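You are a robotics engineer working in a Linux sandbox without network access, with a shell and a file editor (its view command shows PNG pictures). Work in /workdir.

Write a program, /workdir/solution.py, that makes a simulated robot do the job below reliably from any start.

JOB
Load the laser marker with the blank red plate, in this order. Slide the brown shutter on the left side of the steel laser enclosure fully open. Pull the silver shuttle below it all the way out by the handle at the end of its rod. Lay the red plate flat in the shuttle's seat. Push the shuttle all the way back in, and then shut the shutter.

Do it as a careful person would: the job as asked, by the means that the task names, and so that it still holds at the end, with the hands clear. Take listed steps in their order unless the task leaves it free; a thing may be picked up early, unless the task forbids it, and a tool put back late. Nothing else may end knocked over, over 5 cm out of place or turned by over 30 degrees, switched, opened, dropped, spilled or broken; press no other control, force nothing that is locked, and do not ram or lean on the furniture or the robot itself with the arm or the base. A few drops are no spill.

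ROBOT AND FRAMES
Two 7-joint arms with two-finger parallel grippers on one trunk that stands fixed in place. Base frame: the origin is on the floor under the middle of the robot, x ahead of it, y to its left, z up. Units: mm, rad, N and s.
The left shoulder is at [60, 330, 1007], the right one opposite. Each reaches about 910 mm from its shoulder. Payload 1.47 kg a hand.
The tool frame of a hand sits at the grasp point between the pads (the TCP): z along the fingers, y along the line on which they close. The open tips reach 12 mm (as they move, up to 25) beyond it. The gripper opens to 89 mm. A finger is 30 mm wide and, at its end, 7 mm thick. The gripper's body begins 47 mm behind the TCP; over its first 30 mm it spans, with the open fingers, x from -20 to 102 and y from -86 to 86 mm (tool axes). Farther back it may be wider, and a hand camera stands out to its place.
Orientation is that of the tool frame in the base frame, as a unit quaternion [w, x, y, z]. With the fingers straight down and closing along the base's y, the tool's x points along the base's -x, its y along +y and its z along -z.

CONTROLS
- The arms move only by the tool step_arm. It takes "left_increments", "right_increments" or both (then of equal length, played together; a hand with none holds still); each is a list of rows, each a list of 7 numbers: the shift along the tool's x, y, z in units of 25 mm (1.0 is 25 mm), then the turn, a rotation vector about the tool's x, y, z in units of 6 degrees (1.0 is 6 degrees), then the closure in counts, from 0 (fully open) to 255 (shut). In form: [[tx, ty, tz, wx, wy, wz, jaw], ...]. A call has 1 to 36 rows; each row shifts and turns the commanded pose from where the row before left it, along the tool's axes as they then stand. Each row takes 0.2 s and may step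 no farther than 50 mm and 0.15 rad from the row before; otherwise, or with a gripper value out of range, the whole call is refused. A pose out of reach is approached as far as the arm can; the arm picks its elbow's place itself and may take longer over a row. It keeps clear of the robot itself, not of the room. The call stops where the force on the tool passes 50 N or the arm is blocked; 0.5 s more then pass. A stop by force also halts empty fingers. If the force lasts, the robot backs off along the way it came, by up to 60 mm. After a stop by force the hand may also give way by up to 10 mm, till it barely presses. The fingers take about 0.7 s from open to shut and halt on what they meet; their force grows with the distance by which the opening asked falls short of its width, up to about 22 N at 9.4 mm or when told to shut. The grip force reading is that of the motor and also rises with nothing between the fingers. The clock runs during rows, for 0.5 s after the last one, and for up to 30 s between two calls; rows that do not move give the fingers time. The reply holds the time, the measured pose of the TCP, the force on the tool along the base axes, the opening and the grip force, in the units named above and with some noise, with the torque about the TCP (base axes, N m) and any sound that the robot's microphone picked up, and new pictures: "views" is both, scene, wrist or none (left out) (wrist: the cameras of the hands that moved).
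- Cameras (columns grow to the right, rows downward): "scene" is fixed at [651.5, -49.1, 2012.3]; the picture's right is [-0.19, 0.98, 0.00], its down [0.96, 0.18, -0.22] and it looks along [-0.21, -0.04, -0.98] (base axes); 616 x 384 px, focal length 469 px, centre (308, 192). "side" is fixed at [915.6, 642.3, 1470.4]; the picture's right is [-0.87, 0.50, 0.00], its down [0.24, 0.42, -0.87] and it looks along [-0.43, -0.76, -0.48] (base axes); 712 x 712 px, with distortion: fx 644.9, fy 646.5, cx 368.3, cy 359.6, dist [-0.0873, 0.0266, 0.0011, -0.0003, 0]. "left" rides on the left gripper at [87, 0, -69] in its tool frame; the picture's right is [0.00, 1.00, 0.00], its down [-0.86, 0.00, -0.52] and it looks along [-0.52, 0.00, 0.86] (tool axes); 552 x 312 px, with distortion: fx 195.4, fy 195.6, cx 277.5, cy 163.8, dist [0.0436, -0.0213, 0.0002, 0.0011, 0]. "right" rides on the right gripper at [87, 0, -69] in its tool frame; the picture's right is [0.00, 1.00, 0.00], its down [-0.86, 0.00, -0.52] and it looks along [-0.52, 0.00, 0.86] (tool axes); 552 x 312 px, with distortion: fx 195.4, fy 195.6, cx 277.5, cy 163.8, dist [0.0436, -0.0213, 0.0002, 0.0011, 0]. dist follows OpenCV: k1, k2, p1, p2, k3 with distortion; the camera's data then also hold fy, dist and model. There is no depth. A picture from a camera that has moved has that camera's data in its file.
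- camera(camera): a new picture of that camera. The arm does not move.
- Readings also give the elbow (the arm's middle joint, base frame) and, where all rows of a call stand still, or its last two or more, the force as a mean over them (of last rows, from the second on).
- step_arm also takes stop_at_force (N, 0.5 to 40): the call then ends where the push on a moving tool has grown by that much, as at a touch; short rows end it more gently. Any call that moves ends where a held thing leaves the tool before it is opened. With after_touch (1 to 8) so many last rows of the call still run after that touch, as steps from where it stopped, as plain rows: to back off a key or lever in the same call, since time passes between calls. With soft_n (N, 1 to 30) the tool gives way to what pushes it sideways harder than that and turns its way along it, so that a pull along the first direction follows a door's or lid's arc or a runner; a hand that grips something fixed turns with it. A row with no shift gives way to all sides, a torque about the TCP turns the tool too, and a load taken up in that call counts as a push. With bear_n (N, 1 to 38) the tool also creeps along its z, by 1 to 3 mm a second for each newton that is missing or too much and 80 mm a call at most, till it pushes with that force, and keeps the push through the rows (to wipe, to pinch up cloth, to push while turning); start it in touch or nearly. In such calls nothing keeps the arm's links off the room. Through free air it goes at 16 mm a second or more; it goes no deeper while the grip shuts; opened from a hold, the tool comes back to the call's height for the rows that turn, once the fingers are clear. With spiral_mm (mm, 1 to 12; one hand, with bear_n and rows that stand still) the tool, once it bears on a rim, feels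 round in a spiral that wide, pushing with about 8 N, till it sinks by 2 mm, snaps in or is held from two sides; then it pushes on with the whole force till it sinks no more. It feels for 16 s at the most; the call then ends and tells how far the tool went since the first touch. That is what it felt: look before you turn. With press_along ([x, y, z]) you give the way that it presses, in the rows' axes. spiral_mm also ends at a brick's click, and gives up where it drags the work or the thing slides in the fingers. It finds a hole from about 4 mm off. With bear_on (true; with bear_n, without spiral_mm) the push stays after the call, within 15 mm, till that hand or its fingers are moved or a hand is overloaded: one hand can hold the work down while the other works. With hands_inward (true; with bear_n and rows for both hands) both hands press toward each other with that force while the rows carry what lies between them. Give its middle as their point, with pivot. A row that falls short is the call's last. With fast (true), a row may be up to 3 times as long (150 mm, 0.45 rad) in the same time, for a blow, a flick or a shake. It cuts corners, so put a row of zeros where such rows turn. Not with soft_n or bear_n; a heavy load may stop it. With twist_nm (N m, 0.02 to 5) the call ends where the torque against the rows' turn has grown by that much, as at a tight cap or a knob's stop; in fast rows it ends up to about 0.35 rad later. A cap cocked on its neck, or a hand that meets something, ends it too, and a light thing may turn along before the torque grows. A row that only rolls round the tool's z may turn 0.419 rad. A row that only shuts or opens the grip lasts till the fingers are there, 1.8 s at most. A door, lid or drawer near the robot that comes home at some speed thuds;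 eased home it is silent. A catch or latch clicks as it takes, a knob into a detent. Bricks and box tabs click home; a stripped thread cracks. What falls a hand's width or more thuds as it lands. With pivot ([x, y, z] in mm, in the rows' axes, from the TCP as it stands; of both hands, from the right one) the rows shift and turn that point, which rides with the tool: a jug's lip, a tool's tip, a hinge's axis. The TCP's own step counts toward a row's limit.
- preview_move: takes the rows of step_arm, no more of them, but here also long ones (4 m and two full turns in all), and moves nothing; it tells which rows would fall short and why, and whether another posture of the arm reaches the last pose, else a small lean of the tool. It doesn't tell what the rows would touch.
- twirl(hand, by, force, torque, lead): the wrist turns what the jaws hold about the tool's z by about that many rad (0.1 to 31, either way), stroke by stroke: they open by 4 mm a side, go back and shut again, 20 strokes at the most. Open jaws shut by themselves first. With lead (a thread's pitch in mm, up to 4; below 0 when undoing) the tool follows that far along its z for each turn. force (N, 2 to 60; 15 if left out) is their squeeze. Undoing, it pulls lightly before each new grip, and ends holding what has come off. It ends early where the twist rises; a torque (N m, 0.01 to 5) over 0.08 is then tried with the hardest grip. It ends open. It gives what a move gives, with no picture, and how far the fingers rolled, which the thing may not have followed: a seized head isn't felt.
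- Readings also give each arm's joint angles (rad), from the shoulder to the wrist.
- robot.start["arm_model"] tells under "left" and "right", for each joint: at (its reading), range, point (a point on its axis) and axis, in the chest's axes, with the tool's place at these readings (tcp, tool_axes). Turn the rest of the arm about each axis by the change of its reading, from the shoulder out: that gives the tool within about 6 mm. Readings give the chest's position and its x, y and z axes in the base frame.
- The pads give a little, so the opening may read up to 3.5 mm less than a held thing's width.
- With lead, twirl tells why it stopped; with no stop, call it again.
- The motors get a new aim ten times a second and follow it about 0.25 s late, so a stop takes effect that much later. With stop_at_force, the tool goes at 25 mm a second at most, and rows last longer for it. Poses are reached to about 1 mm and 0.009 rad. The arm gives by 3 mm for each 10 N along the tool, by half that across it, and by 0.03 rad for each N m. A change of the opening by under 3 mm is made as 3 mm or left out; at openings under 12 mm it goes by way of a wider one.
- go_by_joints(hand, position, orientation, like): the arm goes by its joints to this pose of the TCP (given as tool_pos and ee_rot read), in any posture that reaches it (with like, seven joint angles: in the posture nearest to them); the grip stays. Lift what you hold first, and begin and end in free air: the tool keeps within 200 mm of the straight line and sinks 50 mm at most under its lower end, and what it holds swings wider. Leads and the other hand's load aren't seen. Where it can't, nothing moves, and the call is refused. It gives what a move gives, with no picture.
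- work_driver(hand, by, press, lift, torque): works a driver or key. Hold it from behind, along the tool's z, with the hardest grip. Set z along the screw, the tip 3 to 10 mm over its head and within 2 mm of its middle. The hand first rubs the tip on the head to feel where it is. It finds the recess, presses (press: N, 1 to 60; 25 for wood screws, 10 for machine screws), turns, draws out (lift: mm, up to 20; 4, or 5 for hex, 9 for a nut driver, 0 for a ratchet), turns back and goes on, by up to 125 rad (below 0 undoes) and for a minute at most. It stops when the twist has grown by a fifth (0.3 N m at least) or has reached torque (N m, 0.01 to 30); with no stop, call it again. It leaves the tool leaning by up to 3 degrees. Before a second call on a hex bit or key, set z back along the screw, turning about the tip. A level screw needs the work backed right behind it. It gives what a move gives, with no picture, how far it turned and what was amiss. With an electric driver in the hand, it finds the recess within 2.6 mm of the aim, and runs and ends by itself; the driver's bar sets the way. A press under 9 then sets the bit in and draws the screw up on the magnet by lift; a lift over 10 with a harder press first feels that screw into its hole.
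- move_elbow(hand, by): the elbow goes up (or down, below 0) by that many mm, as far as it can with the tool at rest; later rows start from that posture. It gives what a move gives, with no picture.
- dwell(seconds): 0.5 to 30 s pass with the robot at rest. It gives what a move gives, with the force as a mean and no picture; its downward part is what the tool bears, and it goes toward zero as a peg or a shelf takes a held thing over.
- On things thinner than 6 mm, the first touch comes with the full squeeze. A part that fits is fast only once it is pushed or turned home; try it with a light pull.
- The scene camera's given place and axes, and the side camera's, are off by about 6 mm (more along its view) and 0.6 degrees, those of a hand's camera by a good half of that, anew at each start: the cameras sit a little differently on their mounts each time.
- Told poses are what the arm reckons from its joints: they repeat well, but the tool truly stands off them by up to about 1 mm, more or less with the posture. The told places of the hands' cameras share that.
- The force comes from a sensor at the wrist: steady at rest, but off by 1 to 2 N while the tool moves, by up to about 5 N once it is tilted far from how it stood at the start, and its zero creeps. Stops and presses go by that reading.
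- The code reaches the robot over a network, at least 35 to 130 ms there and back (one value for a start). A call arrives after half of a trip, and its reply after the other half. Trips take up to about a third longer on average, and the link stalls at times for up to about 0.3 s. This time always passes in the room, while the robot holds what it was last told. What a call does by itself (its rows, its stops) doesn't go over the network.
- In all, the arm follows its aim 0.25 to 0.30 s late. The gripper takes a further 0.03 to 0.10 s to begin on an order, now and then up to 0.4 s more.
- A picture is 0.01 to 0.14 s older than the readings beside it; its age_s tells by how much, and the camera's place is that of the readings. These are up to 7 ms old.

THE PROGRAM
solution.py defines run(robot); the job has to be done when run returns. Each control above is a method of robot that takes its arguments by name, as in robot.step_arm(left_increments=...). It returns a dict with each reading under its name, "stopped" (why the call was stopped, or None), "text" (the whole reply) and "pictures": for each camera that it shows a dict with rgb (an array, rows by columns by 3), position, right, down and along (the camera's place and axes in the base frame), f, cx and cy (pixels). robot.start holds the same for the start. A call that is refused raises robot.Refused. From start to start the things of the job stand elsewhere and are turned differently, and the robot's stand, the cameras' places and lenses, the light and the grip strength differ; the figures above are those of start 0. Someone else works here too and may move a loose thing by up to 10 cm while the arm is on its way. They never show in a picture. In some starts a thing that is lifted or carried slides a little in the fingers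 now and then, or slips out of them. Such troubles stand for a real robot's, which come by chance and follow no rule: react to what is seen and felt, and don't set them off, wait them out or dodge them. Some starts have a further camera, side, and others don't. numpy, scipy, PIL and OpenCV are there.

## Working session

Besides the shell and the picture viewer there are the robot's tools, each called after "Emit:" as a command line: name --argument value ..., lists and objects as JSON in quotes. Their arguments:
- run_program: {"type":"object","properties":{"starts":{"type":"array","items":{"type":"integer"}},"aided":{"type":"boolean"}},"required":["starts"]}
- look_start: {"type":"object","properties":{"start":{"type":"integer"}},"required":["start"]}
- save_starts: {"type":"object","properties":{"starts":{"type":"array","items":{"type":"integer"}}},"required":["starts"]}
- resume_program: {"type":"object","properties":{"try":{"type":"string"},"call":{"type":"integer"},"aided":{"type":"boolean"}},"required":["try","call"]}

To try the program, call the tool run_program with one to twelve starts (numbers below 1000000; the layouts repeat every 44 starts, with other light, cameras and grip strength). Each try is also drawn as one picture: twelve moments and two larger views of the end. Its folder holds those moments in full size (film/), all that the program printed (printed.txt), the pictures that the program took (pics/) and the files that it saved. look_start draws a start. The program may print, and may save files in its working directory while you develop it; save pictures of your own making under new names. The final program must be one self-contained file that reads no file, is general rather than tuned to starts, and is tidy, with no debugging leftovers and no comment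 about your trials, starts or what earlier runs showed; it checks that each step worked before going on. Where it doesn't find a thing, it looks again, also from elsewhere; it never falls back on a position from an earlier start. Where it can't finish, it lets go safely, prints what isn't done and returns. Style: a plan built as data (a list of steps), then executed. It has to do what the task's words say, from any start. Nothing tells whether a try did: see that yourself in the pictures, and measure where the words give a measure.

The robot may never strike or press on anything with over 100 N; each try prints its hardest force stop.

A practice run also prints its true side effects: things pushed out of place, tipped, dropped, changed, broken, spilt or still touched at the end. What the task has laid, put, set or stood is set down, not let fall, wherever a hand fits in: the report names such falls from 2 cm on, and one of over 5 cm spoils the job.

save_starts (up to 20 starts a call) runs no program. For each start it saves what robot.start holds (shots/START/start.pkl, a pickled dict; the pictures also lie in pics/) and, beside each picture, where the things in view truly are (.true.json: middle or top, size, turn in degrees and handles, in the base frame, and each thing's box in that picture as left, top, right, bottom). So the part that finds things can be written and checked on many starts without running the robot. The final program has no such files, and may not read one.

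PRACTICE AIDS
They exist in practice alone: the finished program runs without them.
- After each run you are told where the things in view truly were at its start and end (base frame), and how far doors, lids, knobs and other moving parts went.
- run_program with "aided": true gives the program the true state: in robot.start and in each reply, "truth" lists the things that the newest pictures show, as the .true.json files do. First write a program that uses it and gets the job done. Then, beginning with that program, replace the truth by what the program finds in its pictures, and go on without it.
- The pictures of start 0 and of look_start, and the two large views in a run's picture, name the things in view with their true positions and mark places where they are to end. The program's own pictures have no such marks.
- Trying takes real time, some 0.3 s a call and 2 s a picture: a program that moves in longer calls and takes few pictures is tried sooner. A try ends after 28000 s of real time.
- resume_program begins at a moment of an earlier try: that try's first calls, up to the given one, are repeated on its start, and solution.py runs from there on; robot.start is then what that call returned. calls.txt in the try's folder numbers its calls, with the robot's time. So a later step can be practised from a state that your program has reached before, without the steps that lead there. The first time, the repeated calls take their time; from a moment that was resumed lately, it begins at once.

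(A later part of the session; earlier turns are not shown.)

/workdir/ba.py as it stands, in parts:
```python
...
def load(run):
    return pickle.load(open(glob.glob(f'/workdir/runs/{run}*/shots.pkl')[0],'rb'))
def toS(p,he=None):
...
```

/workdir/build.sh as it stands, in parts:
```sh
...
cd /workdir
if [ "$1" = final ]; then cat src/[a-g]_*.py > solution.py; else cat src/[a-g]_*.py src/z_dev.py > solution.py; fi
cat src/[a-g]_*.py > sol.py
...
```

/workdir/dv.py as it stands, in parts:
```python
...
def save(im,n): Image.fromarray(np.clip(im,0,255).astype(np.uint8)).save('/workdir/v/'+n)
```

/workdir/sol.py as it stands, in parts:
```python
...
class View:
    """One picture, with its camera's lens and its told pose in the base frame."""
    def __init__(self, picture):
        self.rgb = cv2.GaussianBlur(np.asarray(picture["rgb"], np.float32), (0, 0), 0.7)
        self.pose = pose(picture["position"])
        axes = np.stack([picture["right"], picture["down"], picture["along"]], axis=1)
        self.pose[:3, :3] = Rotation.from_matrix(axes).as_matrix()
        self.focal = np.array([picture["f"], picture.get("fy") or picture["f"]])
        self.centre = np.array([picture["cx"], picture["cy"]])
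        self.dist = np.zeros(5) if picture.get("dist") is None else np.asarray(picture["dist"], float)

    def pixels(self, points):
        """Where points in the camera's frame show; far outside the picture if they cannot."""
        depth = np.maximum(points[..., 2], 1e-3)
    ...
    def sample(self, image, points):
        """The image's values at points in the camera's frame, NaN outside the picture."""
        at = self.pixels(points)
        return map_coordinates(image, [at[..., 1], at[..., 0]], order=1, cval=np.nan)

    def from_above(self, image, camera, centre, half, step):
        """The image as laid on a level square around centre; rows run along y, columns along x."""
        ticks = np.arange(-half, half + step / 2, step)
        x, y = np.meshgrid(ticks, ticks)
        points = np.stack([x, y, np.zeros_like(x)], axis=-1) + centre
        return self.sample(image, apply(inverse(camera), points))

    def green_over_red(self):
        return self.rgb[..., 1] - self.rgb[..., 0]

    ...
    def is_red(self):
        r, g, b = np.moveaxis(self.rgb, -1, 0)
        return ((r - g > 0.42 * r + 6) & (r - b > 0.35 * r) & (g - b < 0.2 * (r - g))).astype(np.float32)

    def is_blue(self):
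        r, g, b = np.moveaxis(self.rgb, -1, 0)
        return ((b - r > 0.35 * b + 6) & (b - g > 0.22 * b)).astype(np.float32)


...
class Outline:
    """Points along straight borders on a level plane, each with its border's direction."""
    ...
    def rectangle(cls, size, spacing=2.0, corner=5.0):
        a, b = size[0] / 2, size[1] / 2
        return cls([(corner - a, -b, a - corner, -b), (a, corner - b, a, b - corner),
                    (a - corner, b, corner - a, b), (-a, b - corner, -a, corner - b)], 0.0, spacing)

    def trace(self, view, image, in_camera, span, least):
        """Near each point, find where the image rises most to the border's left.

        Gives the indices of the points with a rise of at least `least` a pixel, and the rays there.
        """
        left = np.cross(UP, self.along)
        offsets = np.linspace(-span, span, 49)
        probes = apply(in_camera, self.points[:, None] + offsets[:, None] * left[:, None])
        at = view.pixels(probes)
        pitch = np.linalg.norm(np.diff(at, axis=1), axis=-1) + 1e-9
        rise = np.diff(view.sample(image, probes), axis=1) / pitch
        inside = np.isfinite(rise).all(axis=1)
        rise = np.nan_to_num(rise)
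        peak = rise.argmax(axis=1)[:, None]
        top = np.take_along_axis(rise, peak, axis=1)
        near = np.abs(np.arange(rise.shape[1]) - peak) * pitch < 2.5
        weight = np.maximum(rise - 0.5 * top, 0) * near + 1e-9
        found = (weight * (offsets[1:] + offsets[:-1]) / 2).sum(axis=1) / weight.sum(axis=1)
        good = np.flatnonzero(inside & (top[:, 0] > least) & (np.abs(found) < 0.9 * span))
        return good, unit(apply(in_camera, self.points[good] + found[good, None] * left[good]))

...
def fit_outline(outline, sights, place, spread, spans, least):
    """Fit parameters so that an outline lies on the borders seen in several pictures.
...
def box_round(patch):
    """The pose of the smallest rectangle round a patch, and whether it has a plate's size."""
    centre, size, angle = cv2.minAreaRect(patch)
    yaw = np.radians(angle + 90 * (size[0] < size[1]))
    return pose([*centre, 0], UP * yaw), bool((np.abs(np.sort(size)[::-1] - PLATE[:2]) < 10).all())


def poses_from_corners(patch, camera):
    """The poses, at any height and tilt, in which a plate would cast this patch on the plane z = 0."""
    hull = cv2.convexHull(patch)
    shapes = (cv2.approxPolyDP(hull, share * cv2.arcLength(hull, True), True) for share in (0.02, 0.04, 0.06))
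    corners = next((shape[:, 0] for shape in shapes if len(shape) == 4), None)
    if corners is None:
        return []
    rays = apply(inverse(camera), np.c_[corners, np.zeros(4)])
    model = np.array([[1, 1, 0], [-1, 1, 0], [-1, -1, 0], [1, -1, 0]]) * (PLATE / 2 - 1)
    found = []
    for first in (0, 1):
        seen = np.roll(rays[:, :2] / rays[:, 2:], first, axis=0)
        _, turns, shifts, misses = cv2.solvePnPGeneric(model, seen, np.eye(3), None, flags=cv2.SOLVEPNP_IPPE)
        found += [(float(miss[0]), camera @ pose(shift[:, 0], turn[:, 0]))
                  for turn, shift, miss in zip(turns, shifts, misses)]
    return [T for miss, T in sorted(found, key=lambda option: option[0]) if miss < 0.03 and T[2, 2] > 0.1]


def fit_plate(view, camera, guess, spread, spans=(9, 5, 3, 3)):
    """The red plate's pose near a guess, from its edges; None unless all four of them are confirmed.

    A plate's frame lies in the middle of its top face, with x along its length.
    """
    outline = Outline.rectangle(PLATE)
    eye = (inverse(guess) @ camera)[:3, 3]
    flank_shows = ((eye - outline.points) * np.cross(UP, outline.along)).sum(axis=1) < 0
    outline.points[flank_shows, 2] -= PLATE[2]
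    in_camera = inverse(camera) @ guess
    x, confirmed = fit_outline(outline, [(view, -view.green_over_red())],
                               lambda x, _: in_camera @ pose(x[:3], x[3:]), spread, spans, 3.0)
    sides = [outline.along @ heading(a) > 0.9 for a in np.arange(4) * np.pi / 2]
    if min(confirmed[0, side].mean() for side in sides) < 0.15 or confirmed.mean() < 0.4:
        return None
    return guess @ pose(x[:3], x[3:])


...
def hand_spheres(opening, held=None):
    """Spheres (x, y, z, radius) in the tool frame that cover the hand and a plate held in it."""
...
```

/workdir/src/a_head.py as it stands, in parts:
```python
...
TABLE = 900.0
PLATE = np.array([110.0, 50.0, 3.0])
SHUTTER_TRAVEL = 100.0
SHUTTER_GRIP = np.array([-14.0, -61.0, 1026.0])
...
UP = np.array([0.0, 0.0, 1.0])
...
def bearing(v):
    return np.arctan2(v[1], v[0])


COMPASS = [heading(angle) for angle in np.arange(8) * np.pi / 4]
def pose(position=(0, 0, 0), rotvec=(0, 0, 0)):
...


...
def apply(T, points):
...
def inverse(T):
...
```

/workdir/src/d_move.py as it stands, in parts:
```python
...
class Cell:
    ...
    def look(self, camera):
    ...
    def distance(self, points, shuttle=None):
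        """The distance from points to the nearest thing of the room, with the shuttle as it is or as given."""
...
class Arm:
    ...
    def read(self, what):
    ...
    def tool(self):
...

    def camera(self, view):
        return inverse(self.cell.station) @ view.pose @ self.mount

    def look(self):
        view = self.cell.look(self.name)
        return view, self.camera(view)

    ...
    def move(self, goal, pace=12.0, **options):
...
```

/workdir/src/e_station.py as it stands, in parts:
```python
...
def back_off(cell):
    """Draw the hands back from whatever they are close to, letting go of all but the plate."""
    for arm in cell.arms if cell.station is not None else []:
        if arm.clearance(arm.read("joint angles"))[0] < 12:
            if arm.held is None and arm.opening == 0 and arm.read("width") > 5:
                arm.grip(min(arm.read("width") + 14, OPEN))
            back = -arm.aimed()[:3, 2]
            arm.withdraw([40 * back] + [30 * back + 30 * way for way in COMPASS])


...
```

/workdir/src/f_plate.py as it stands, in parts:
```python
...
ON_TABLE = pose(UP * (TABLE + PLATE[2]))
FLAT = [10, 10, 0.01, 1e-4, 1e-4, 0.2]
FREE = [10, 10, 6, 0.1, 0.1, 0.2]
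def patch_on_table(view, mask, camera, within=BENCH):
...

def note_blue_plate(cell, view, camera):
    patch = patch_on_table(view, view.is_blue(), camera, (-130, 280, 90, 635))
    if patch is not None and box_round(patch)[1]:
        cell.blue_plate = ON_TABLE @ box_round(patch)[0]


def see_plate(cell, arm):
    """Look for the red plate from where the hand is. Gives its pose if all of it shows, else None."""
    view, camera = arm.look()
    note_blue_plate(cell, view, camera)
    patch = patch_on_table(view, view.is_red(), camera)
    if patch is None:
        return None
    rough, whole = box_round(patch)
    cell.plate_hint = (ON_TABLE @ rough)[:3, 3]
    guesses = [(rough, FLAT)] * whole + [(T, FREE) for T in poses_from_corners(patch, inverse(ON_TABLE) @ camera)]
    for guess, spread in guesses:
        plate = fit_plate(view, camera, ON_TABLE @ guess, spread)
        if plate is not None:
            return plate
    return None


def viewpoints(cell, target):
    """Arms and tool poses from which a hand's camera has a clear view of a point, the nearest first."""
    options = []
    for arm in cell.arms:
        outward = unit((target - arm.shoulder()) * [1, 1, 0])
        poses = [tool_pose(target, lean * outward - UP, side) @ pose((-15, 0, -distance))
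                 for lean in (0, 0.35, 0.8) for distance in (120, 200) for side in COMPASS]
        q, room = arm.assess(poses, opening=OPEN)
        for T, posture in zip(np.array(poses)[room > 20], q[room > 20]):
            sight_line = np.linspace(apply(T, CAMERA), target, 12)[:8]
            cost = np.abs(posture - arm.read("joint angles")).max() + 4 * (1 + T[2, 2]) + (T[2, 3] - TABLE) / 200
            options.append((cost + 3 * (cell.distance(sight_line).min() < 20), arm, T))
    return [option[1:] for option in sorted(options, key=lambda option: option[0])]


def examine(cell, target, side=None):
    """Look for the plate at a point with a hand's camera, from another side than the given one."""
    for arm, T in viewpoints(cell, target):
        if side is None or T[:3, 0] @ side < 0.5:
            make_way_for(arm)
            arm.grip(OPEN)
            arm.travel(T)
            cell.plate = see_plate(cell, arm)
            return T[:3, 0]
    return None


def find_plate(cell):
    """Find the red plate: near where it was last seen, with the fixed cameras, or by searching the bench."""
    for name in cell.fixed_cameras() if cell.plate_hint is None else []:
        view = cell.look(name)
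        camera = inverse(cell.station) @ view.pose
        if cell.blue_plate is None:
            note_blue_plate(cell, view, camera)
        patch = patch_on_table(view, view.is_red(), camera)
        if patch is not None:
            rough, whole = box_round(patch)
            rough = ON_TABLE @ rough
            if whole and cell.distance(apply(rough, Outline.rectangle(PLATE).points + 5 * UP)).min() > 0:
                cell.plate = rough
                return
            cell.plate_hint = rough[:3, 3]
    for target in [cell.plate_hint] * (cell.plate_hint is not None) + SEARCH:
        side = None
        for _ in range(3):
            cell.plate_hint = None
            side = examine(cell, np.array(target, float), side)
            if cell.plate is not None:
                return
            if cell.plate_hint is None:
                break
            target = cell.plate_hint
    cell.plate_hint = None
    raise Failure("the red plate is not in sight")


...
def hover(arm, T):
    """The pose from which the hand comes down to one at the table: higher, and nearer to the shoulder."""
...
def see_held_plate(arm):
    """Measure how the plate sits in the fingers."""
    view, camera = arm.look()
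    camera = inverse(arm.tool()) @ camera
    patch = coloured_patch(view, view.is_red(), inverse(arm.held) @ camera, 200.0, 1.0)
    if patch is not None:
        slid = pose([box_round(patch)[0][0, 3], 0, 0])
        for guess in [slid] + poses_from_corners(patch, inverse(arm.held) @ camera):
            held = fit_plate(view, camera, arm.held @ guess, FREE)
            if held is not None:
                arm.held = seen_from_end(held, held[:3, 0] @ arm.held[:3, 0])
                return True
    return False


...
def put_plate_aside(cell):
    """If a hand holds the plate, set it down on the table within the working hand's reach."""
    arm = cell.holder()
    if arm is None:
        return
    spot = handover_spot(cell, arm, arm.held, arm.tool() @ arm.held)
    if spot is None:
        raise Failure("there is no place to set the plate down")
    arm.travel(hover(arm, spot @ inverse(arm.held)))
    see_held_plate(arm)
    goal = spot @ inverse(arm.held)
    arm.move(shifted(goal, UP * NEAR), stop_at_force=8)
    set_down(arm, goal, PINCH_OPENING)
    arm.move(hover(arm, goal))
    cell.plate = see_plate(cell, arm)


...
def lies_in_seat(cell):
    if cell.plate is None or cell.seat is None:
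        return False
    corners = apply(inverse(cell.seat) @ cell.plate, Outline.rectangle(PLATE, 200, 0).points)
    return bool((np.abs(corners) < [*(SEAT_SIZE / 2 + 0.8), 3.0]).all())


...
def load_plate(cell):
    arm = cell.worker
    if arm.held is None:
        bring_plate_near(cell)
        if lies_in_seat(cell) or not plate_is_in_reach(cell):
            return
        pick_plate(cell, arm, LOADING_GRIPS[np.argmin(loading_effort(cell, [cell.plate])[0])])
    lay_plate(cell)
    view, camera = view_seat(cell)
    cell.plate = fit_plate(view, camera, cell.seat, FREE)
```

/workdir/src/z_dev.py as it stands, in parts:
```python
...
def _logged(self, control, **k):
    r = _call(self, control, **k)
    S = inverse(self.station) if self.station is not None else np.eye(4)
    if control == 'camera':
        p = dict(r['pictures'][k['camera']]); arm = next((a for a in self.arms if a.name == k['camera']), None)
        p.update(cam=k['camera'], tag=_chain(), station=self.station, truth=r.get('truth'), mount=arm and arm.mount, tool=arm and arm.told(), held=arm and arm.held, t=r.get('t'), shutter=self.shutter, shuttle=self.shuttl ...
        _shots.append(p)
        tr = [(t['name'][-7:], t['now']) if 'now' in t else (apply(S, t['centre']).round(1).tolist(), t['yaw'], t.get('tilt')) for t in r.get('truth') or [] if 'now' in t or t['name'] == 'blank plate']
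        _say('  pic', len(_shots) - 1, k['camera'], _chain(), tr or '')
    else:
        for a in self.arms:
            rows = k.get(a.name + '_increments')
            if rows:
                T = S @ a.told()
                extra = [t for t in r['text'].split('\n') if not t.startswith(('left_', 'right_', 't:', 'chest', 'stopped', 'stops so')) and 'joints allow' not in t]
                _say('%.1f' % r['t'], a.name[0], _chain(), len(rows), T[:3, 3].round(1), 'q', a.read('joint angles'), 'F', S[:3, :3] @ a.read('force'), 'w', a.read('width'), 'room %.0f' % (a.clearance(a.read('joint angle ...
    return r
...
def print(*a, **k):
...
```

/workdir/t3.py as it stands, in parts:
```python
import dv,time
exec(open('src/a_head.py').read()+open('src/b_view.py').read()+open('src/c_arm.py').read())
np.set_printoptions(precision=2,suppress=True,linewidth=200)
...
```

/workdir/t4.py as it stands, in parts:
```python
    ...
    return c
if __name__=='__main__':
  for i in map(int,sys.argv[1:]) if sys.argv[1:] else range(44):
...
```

View /workdir/v/a.png

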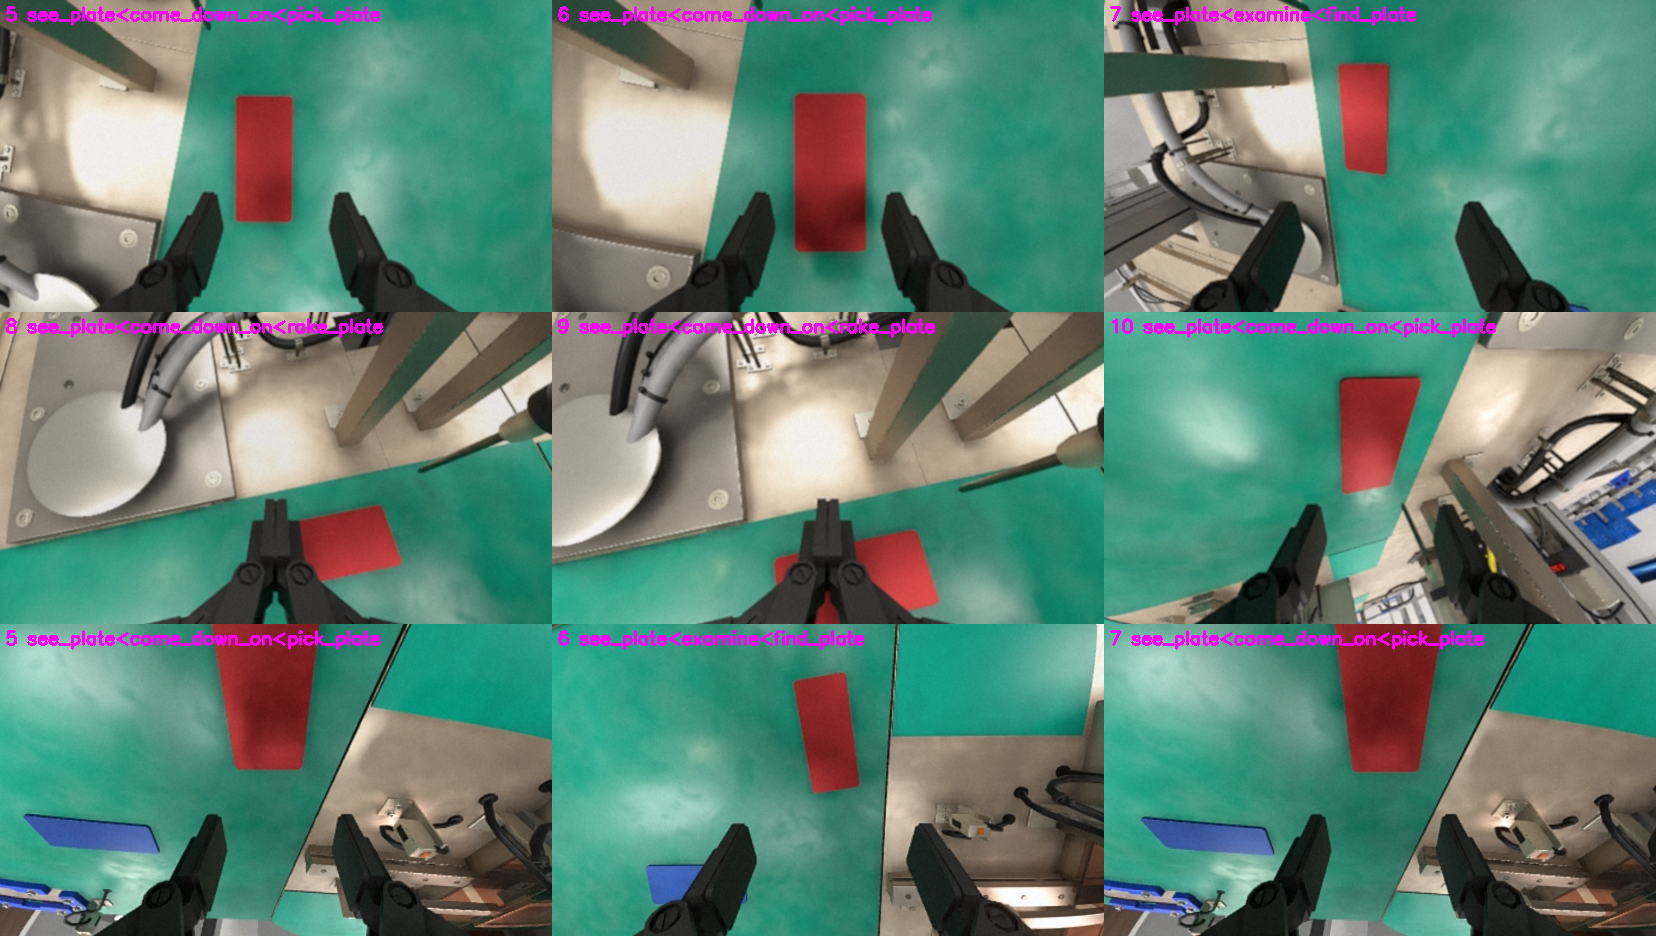

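```bash
cd /workdir && python3 - <<'E'
def sub(path, old, new, count=1):
    s=open(path).read(); assert old in s, (path, old); open(path,'w').write(s.replace(old,new,count))
sub('src/b_view.py','''np.asarray(picture["dist"], float)

''','''np.asarray(picture["dist"], float)
        self.screens = np.zeros((0, 4))

''')
sub('src/b_view.py','''    def from_above(self''','''    def shows(self, points):
        """Which points in the camera's frame lie in the picture and behind none of the spheres in `screens`."""
        at = self.pixels(points)
        inside = ((at > 4) & (at < np.array(self.rgb.shape[1::-1]) - 5)).all(axis=1)
        centres, radii = self.screens[:, :3], self.screens[:, 3]
        nearest = np.clip(points @ centres.T / (points * points).sum(axis=1)[:, None], 0, 1)
        return inside & (np.linalg.norm(nearest[..., None] * points[:, None] - centres, axis=2) > radii).all(axis=1)

    def from_above(self''')
s=open('src/b_view.py').read()
i=s.index('def fit_plate')
s=s[:i]+'''def fit_plate(view, camera, guess, spread, sides=2):
    """The red plate's pose near a guess, from its edges; None unless enough of them bear it out.

    A plate's frame lies in the middle of its top face, with x along its length.
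    """
    outline = Outline.rectangle(PLATE)
    in_camera = inverse(camera) @ guess
    eye = inverse(in_camera)[:3, 3]
    flank_shows = ((eye - outline.points) * np.cross(UP, outline.along)).sum(axis=1) < 0
    outline.points[flank_shows, 2] -= PLATE[2]
    outline.keep(view.shows(apply(in_camera, outline.points)))
    if len(outline.points) < 30:
        return None
    x, confirmed = fit_outline(outline, [(view, -view.green_over_red())],
                               lambda x, _: in_camera @ pose(x[:3], x[3:]), spread, (9, 5, 3, 3), 3.0)
    found = np.array([confirmed[0, outline.along @ way > 0.9].sum() >= 6 for way in COMPASS[::2]])
    if confirmed.mean() < 0.6 or found.sum() < sides or not (found[0::2].any() and found[1::2].any()):
        return None
    plate = guess @ pose(x[:3], x[3:])
    round_it = apply(inverse(camera) @ plate, Outline.rectangle(PLATE + 14).points)
    return plate if np.nansum(view.sample(view.is_red(), round_it)) < 3 else None


'''
s=s.replace('''    def trace(self''','''    def keep(self, which):
        self.points, self.along = self.points[which], self.along[which]

    def trace(self''')
s=s.replace('''    """The pose of the smallest rectangle round a patch, and whether it has a plate's size."""''','''    """The pose of the smallest rectangle round a patch, and by how much it is smaller than a plate."""''')
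s=s.replace("bool((np.abs(np.sort(size)[::-1] - PLATE[:2]) < 10).all())","PLATE[:2] - np.sort(size)[::-1]")
open('src/b_view.py','w').write(s)
sub('src/d_move.py','''        view = self.cell.look(self.name)
        return view, self.camera(view)''','''        """A picture from the hand's camera, and that camera's pose."""
        view = self.cell.look(self.name)
        camera = inverse(self.cell.station) @ view.pose @ self.mount
        spheres = hand_spheres(self.read("width"))
        spheres = spheres[spheres[:, 0] < 20]
        view.screens = np.c_[apply(inverse(camera) @ self.tool(), spheres[:, :3]), spheres[:, 3] + 2]
        return view, camera''')
sub('src/d_move.py','''    def camera(self, view):
        return inverse(self.cell.station) @ view.pose @ self.mount

''','')
s=open('src/f_plate.py').read()
a=s.index('def note_blue_plate'); b=s.index('def viewpoints')
s=s[:a]+'''def whole_plate(patch):
    """The pose of a patch on the table if it has a plate's size, else None."""
    if patch is None:
        return None
    box, lacking = box_round(patch)
    return ON_TABLE @ box if np.abs(lacking).max() < 10 else None


def note_blue_plate(cell, view, camera):
    found = whole_plate(patch_on_table(view, view.is_blue(), camera, (-130, 280, 90, 635)))
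    if found is not None:
        cell.blue_plate = found


def rests_on_table(plate):
    return abs(plate[2, 3] - ON_TABLE[2, 3]) < 12 and plate[2, 2] > 0.995


def locate_plate(view, camera, patch, expected):
    """The pose of the plate that casts a red patch, be it flat on the table or not; None if it is unclear."""
    box, lacking = box_round(patch)
    slack = [(-gap / 2, gap / 2) if gap > 8 else (0,) for gap in lacking]
    guesses = [ON_TABLE @ box @ pose([x, y, 0]) for x, y in itertools.product(*slack)]
    tries = [(guess, LEVEL, 2) for guess in [expected] * (expected is not None) + guesses if rests_on_table(guess)]
    tries += [(ON_TABLE @ T, FREE, 4) for T in poses_from_corners(patch, inverse(ON_TABLE) @ camera)]
    tries += [(expected, FREE, 3)] * (expected is not None)
    for guess, spread, sides in tries:
        plate = fit_plate(view, camera, guess, spread, sides)
        if plate is None:
            continue
        if rests_on_table(plate):
            sight = camera[:3, 2] / camera[2, 2]
            return pose(plate[:3, 3] + sight * (ON_TABLE - plate)[2, 3], UP * bearing(plate[:, 0]))
        if apply(plate, CORNERS)[:, 2].min() > TABLE - 4:
            return plate
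    return None


def see_plate(cell, arm, expected=None):
    """Look for the red plate from where the hand is. Notes its pose, or else a hint if some of it shows."""
    view, camera = arm.look()
    note_blue_plate(cell, view, camera)
    patch = patch_on_table(view, view.is_red(), camera)
    cell.plate = None
    if patch is not None:
        cell.plate_hint = np.r_[patch.mean(axis=0), TABLE]
        cell.plate = locate_plate(view, camera, patch, expected)


'''+s[b:]
s=s.replace("FLAT = [10, 10, 0.01, 1e-4, 1e-4, 0.2]","CORNERS = np.array([[1, 1, 0], [-1, 1, 0], [-1, -1, 0], [1, -1, 0]]) * PLATE / 2\nLEVEL = [10, 10, 4, 0.004, 0.004, 0.2]")
s=s.replace("            cell.plate = see_plate(cell, arm)\n            return T","            see_plate(cell, arm)\n            return T")
s=s.replace('''        if patch is not None:
            rough, whole = box_round(patch)
            rough = ON_TABLE @ rough
            if whole and cell.distance(apply(rough, Outline.rectangle(PLATE).points + 5 * UP)).min() > 0:
                cell.plate = rough
                return
            cell.plate_hint = rough[:3, 3]
''','''        rough = whole_plate(patch)
        if rough is not None and cell.distance(apply(rough, Outline.rectangle(PLATE - 20).points + UP)).min() > 0:
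            cell.plate = rough
            return
        if patch is not None:
            cell.plate_hint = np.r_[patch.mean(axis=0), TABLE]
''')
s=s.replace("        cell.plate = see_plate(cell, arm)\n        if cell.plate is None:","        see_plate(cell, arm, expected)\n        if cell.plate is None:")
s=s.replace("    arm.move(hover(arm, goal))\n    cell.plate = see_plate(cell, arm)","    arm.move(hover(arm, goal))\n    see_plate(cell, arm, spot)")
s=s.replace("    cell.plate = see_plate(cell, arm)\n","    see_plate(cell, arm)\n")
s=s.replace("Outline.rectangle(PLATE, 200, 0).points","CORNERS")
s=s.replace("held = fit_plate(view, camera, arm.held @ guess, FREE)","held = fit_plate(view, camera, arm.held @ guess, FREE, 3)")
s=s.replace("fit_plate(view, camera, cell.seat, FREE)","fit_plate(view, camera, cell.seat, FREE, 3)")
s=s.replace("CORNERS = np.array([[1, 1, 0], [-1, 1, 0], [-1, -1, 0], [1, -1, 0]]) * PLATE / 2\n","")
open('src/f_plate.py','w').write(s)
sub('src/a_head.py','SHUTTER_TRAVEL =','CORNERS = np.array([[1, 1, 0], [-1, 1, 0], [-1, -1, 0], [1, -1, 0]]) * PLATE / 2\nSHUTTER_TRAVEL =')
sub('src/b_view.py','''    model = np.array([[1, 1, 0], [-1, 1, 0], [-1, -1, 0], [1, -1, 0]]) * (PLATE / 2 - 1)
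''','')
sub('src/b_view.py','solvePnPGeneric(model,','solvePnPGeneric(CORNERS,')
sub('src/e_station.py','''if arm.held is None and arm.opening == 0 and arm.read("width") > 5:''','''if arm.held is None and arm.opening == 0:''')
sub('src/z_dev.py',"seat=self.seat)","seat=self.seat, width=arm and float(arm.read('width')), plate=self.plate)")
E
./build.sh
cat > t6.py <<'E'
# offline see_plate test on logged shots
import sys,pickle,glob,time
from sol import *
np.set_printoptions(precision=1,suppress=True,linewidth=200)
def prep(p):
    view=View(p); S=inverse(p['station']); camera=S@view.pose@p['mount']
    w=p.get('width') or (0 if 'rake' in p['tag'] else 88.8 if 'examine' in p['tag'] else 50 if 'held' in p['tag'] else 66)
    sp=hand_spheres(w); sp=sp[sp[:,0]<20]
    view.screens=np.c_[apply(inverse(camera)@S@p['tool'],sp[:,:3]),sp[:,3]+2]
    return view,camera
def truth(p):
    for t in p['truth'] or []:
        if t['name']=='blank plate': return inverse(p['station'])@pose(np.add(t['centre'],[0,0,2]),UP*np.radians(t['yaw']))
def overlay(p,T=None):
    view,camera=prep(p); im=p['rgb'].copy()
    v,u=np.mgrid[0:312:3,0:552:3]; d=np.stack([(u-view.centre[0])/view.focal[0],(v-view.centre[1])/view.focal[1],u*0+1.],-1).reshape(-1,3)*300
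    at=view.pixels(d)[~view.shows(d)].astype(int)
    for a in at: cv2.circle(im,tuple(map(int,a)),0,(255,255,0),-1)
    return im
if __name__=='__main__':
  for run in sys.argv[1:]:
    for f in sorted(glob.glob(f'runs/{run}*/shots.pkl')):
        sh=pickle.load(open(f,'rb'))
        for i,p in enumerate(sh):
            if not p['tag'].startswith('see_plate'): continue
            view,camera=prep(p); T=truth(p); t=time.time()
            patch=patch_on_table(view,view.is_red(),camera); out=[]
            for exp in (None,T):
                r=None if patch is None else locate_plate(view,camera,patch,exp)
                out.append(None if r is None else '%s %.1f tilt %.1f'%((r-T)[:3,3],(np.degrees(bearing(r[:,0])-bearing(T[:,0]))+90)%180-90,np.degrees(np.arccos(min(r[2,2],1)))))
            print(f[5:17],i,p['cam'],p['tag'][10:36],out,'%.1fs'%(time.time()-t))
E
python3 t6.py 010_start0 010_start4 010_start27 010_start6 010_start5 010_start1 009_start5 | awk 'NR%2==1 || /None/' | head -120
python3 -c "
from t6 import *
from PIL import Image
sh=pickle.load(open('runs/010_start4/shots.pkl','rb')); s2=pickle.load(open('runs/010_start5/shots.pkl','rb'))
h=[p for p in s2 if 'held' in p['tag']][0]
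Image.fromarray(cv2.resize(np.vstack([np.hstack([overlay(sh[6]),overlay(sh[7])]),np.hstack([overlay(sh[9]),overlay(h)])]),None,fx=1.5,fy=1.5)).save('v/a.png')"
```

```text
010_start0/s 5 left come_down_on<pick_plate ['[ 0.6 -0.8  0. ] 0.5 tilt 0.0', '[ 0.6 -0.8  0. ] 0.5 tilt 0.0'] 0.1s
010_start0/s 7 left examine<find_plate ['[ 0.8 -0.1  0. ] 0.6 tilt 0.0', '[ 0.8 -0.1  0. ] 0.6 tilt 0.0'] 0.1s
010_start0/s 9 left come_down_on<pick_plate ['[ 0.4 -1.3  0. ] 0.6 tilt 0.0', '[ 0.4 -1.3  0. ] 0.6 tilt 0.0'] 0.1s
010_start0/s 11 left come_down_on<pick_plate ['[ 0.5 -1.1  0. ] 0.3 tilt 0.0', '[ 0.5 -1.1  0. ] 0.3 tilt 0.0'] 0.1s
010_start0/s 15 left put_plate_aside<bring_plat ['[ 0.7 -0.7  0. ] -0.4 tilt 0.0', '[ 0.7 -0.7  0. ] -0.3 tilt 0.0'] 0.1s
010_start0/s 17 left come_down_on<pick_plate ['[ 0.4 -0.7  0. ] -0.3 tilt 0.0', '[ 0.4 -0.7  0. ] -0.3 tilt 0.0'] 0.1s
010_start0/s 21 left come_down_on<rake_plate [None, '[-1.5 -0.7  0. ] 0.0 tilt 0.0'] 0.2s
010_start0/s 23 left come_down_on<rake_plate ['[-0.5  0.1  0. ] -0.2 tilt 0.0', '[-0.5  0.1  0. ] -0.2 tilt 0.0'] 0.1s
010_start0/s 25 left come_down_on<rake_plate ['[-0.2  0.8  0. ] -0.0 tilt 0.0', '[-0.2  0.8  0. ] -0.0 tilt 0.0'] 0.1s
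010_start0/s 27 left come_down_on<rake_plate [None, '[-1.3 -0.1  0. ] -0.2 tilt 0.0'] 0.2s
010_start0/s 29 left come_down_on<rake_plate ['[-0.4 -0.   0. ] -0.1 tilt 0.0', '[-0.4 -0.   0. ] -0.1 tilt 0.0'] 0.1s
010_start4/s 6 left come_down_on<pick_plate ['[ 1.9  0.3 -0. ] 0.0 tilt 0.0', '[ 1.9  0.3 -0. ] 0.0 tilt 0.0'] 0.1s
010_start4/s 8 left come_down_on<rake_plate ['[ 2.2  1.8 -0. ] 0.0 tilt 0.0', '[ 2.2  1.8 -0. ] 0.0 tilt 0.0'] 0.1s
010_start4/s 10 left come_down_on<pick_plate ['[-0.6  2.8 -0. ] 0.1 tilt 0.0', '[-0.6  2.8 -0. ] 0.1 tilt 0.0'] 0.1s
010_start4/s 12 left come_down_on<rake_plate ['[ 1.6  1.3 -0. ] -0.0 tilt 0.0', '[ 1.6  1.3 -0. ] -0.0 tilt 0.0'] 0.1s
010_start4/s 14 left come_down_on<rake_plate ['[ 2.4  2.2 -0. ] 0.1 tilt 0.0', '[ 2.4  2.2 -0. ] 0.1 tilt 0.0'] 0.1s
010_start4/s 16 left come_down_on<pick_plate ['[-0.8  2.5 -0. ] 0.2 tilt 0.0', '[-0.8  2.5 -0. ] 0.2 tilt 0.0'] 0.1s
010_start4/s 18 left come_down_on<rake_plate ['[ 1.2  1.2 -0. ] -0.0 tilt 0.0', '[ 1.5  1.5 -0. ] -0.0 tilt 0.0'] 0.1s
010_start4/s 20 left come_down_on<rake_plate ['[ 2.4  1.5 -0. ] 0.1 tilt 0.0', '[ 2.4  1.5 -0. ] 0.0 tilt 0.0'] 0.1s
010_start4/s 22 left examine<find_plate ['[ 2.3  1.9 -0. ] 0.2 tilt 0.0', '[ 2.3  1.9 -0. ] 0.2 tilt 0.0'] 0.1s
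010_start4/s 24 left come_down_on<rake_plate ['[ 1.4  1.2 -0. ] 0.0 tilt 0.0', '[ 1.4  1.2 -0. ] 0.0 tilt 0.0'] 0.1s
010_start4/s 26 left come_down_on<rake_plate ['[ 2.1  1.8 -0. ] 0.0 tilt 0.0', '[ 2.1  1.8 -0. ] 0.0 tilt 0.0'] 0.1s
010_start4/s 28 left examine<find_plate ['[ 2.   1.9 -0. ] 0.1 tilt 0.0', '[ 2.   1.9 -0. ] 0.1 tilt 0.0'] 0.1s
010_start4/s 30 left come_down_on<rake_plate ['[ 1.5  1.5 -0. ] -0.1 tilt 0.0', '[ 1.5  1.5 -0. ] -0.1 tilt 0.0'] 0.1s
010_start27/ 6 right examine<find_plate ['[-0.5  0.6 -0. ] -0.1 tilt 0.0', '[-0.5  0.6 -0. ] -0.1 tilt 0.0'] 0.1s
010_start27/ 8 right examine<find_plate ['[-0.4  0.6 -0. ] -0.0 tilt 0.0', '[-0.4  0.6 -0. ] -0.0 tilt 0.0'] 0.1s
010_start27/ 10 right examine<find_plate ['[-0.6  0.7 -0. ] -0.1 tilt 0.0', '[-0.6  0.7 -0. ] -0.1 tilt 0.0'] 0.1s
010_start27/ 12 right examine<find_plate ['[-0.4  0.7 -0. ] -0.1 tilt 0.0', '[-0.4  0.7 -0. ] -0.1 tilt 0.0'] 0.1s
010_start27/ 14 right examine<find_plate ['[-0.2  0.6 -0. ] -0.1 tilt 0.0', '[-0.2  0.6 -0. ] -0.1 tilt 0.0'] 0.1s
010_start27/ 16 right examine<find_plate ['[-0.5  0.7 -0. ] -0.1 tilt 0.0', '[-0.5  0.7 -0. ] -0.1 tilt 0.0'] 0.1s
010_start27/ 18 right examine<find_plate ['[-0.4  0.6 -0. ] -0.1 tilt 0.0', '[-0.4  0.6 -0. ] -0.1 tilt 0.0'] 0.1s
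010_start27/ 20 right examine<find_plate ['[-0.4  0.7 -0. ] -0.1 tilt 0.0', '[-0.4  0.7 -0. ] -0.1 tilt 0.0'] 0.1s
010_start27/ 22 right examine<find_plate ['[-0.4  0.9 -0. ] -0.1 tilt 0.0', '[-0.4  0.9 -0. ] -0.1 tilt 0.0'] 0.1s
010_start27/ 24 right examine<find_plate ['[-0.2  0.9 -0. ] -0.0 tilt 0.0', '[-0.2  0.9 -0. ] -0.0 tilt 0.0'] 0.1s
010_start27/ 26 right examine<find_plate ['[-0.4  0.7 -0. ] -0.1 tilt 0.0', '[-0.4  0.7 -0. ] -0.1 tilt 0.0'] 0.1s
010_start6/s 5 right examine<find_plate ['[ 0.5 -1.2 -0. ] -0.3 tilt 0.0', '[ 0.5 -1.2 -0. ] -0.3 tilt 0.0'] 0.1s
010_start6/s 7 right examine<find_plate ['[ 0.4 -1.3 -0. ] -0.3 tilt 0.0', '[ 0.4 -1.3 -0. ] -0.3 tilt 0.0'] 0.1s
010_start6/s 9 right examine<find_plate ['[ 0.3 -1.2 -0. ] -0.3 tilt 0.0', '[ 0.3 -1.2 -0. ] -0.3 tilt 0.0'] 0.1s
010_start6/s 11 right examine<find_plate ['[ 0.4 -1.3 -0. ] -0.2 tilt 0.0', '[ 0.4 -1.3 -0. ] -0.2 tilt 0.0'] 0.1s
010_start6/s 13 right examine<find_plate ['[ 0.2 -1.  -0. ] -0.3 tilt 0.0', '[ 0.2 -1.  -0. ] -0.3 tilt 0.0'] 0.1s
010_start6/s 15 right examine<find_plate ['[ 0.4 -1.1 -0. ] -0.2 tilt 0.0', '[ 0.4 -1.1 -0. ] -0.2 tilt 0.0'] 0.1s
010_start5/s 6 right come_down_on<pick_plate ['[ 0.1 -1.1 -0. ] -0.3 tilt 0.0', '[ 0.1 -1.1 -0. ] -0.3 tilt 0.0'] 0.1s
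010_start5/s 12 right come_down_on<pick_plate ['[ 0.2 -0.7 -0. ] -0.2 tilt 0.0', '[ 0.2 -0.7 -0. ] -0.2 tilt 0.0'] 0.1s
010_start1/s 6 right examine<find_plate ['[ 1.  -1.6  0. ] -0.3 tilt 0.0', '[ 1.  -1.6  0. ] -0.3 tilt 0.0'] 0.1s
010_start1/s 10 right come_down_on<pick_plate ['[ 1.4 -2.5  0. ] -0.5 tilt 0.0', '[ 1.4 -2.5  0. ] -0.5 tilt 0.0'] 0.1s
009_start5/s 6 right come_down_on<pick_plate ['[ 0.6 -1.  -0. ] 0.1 tilt 0.0', '[ 0.6 -1.  -0. ] 0.1 tilt 0.0'] 0.1s
```

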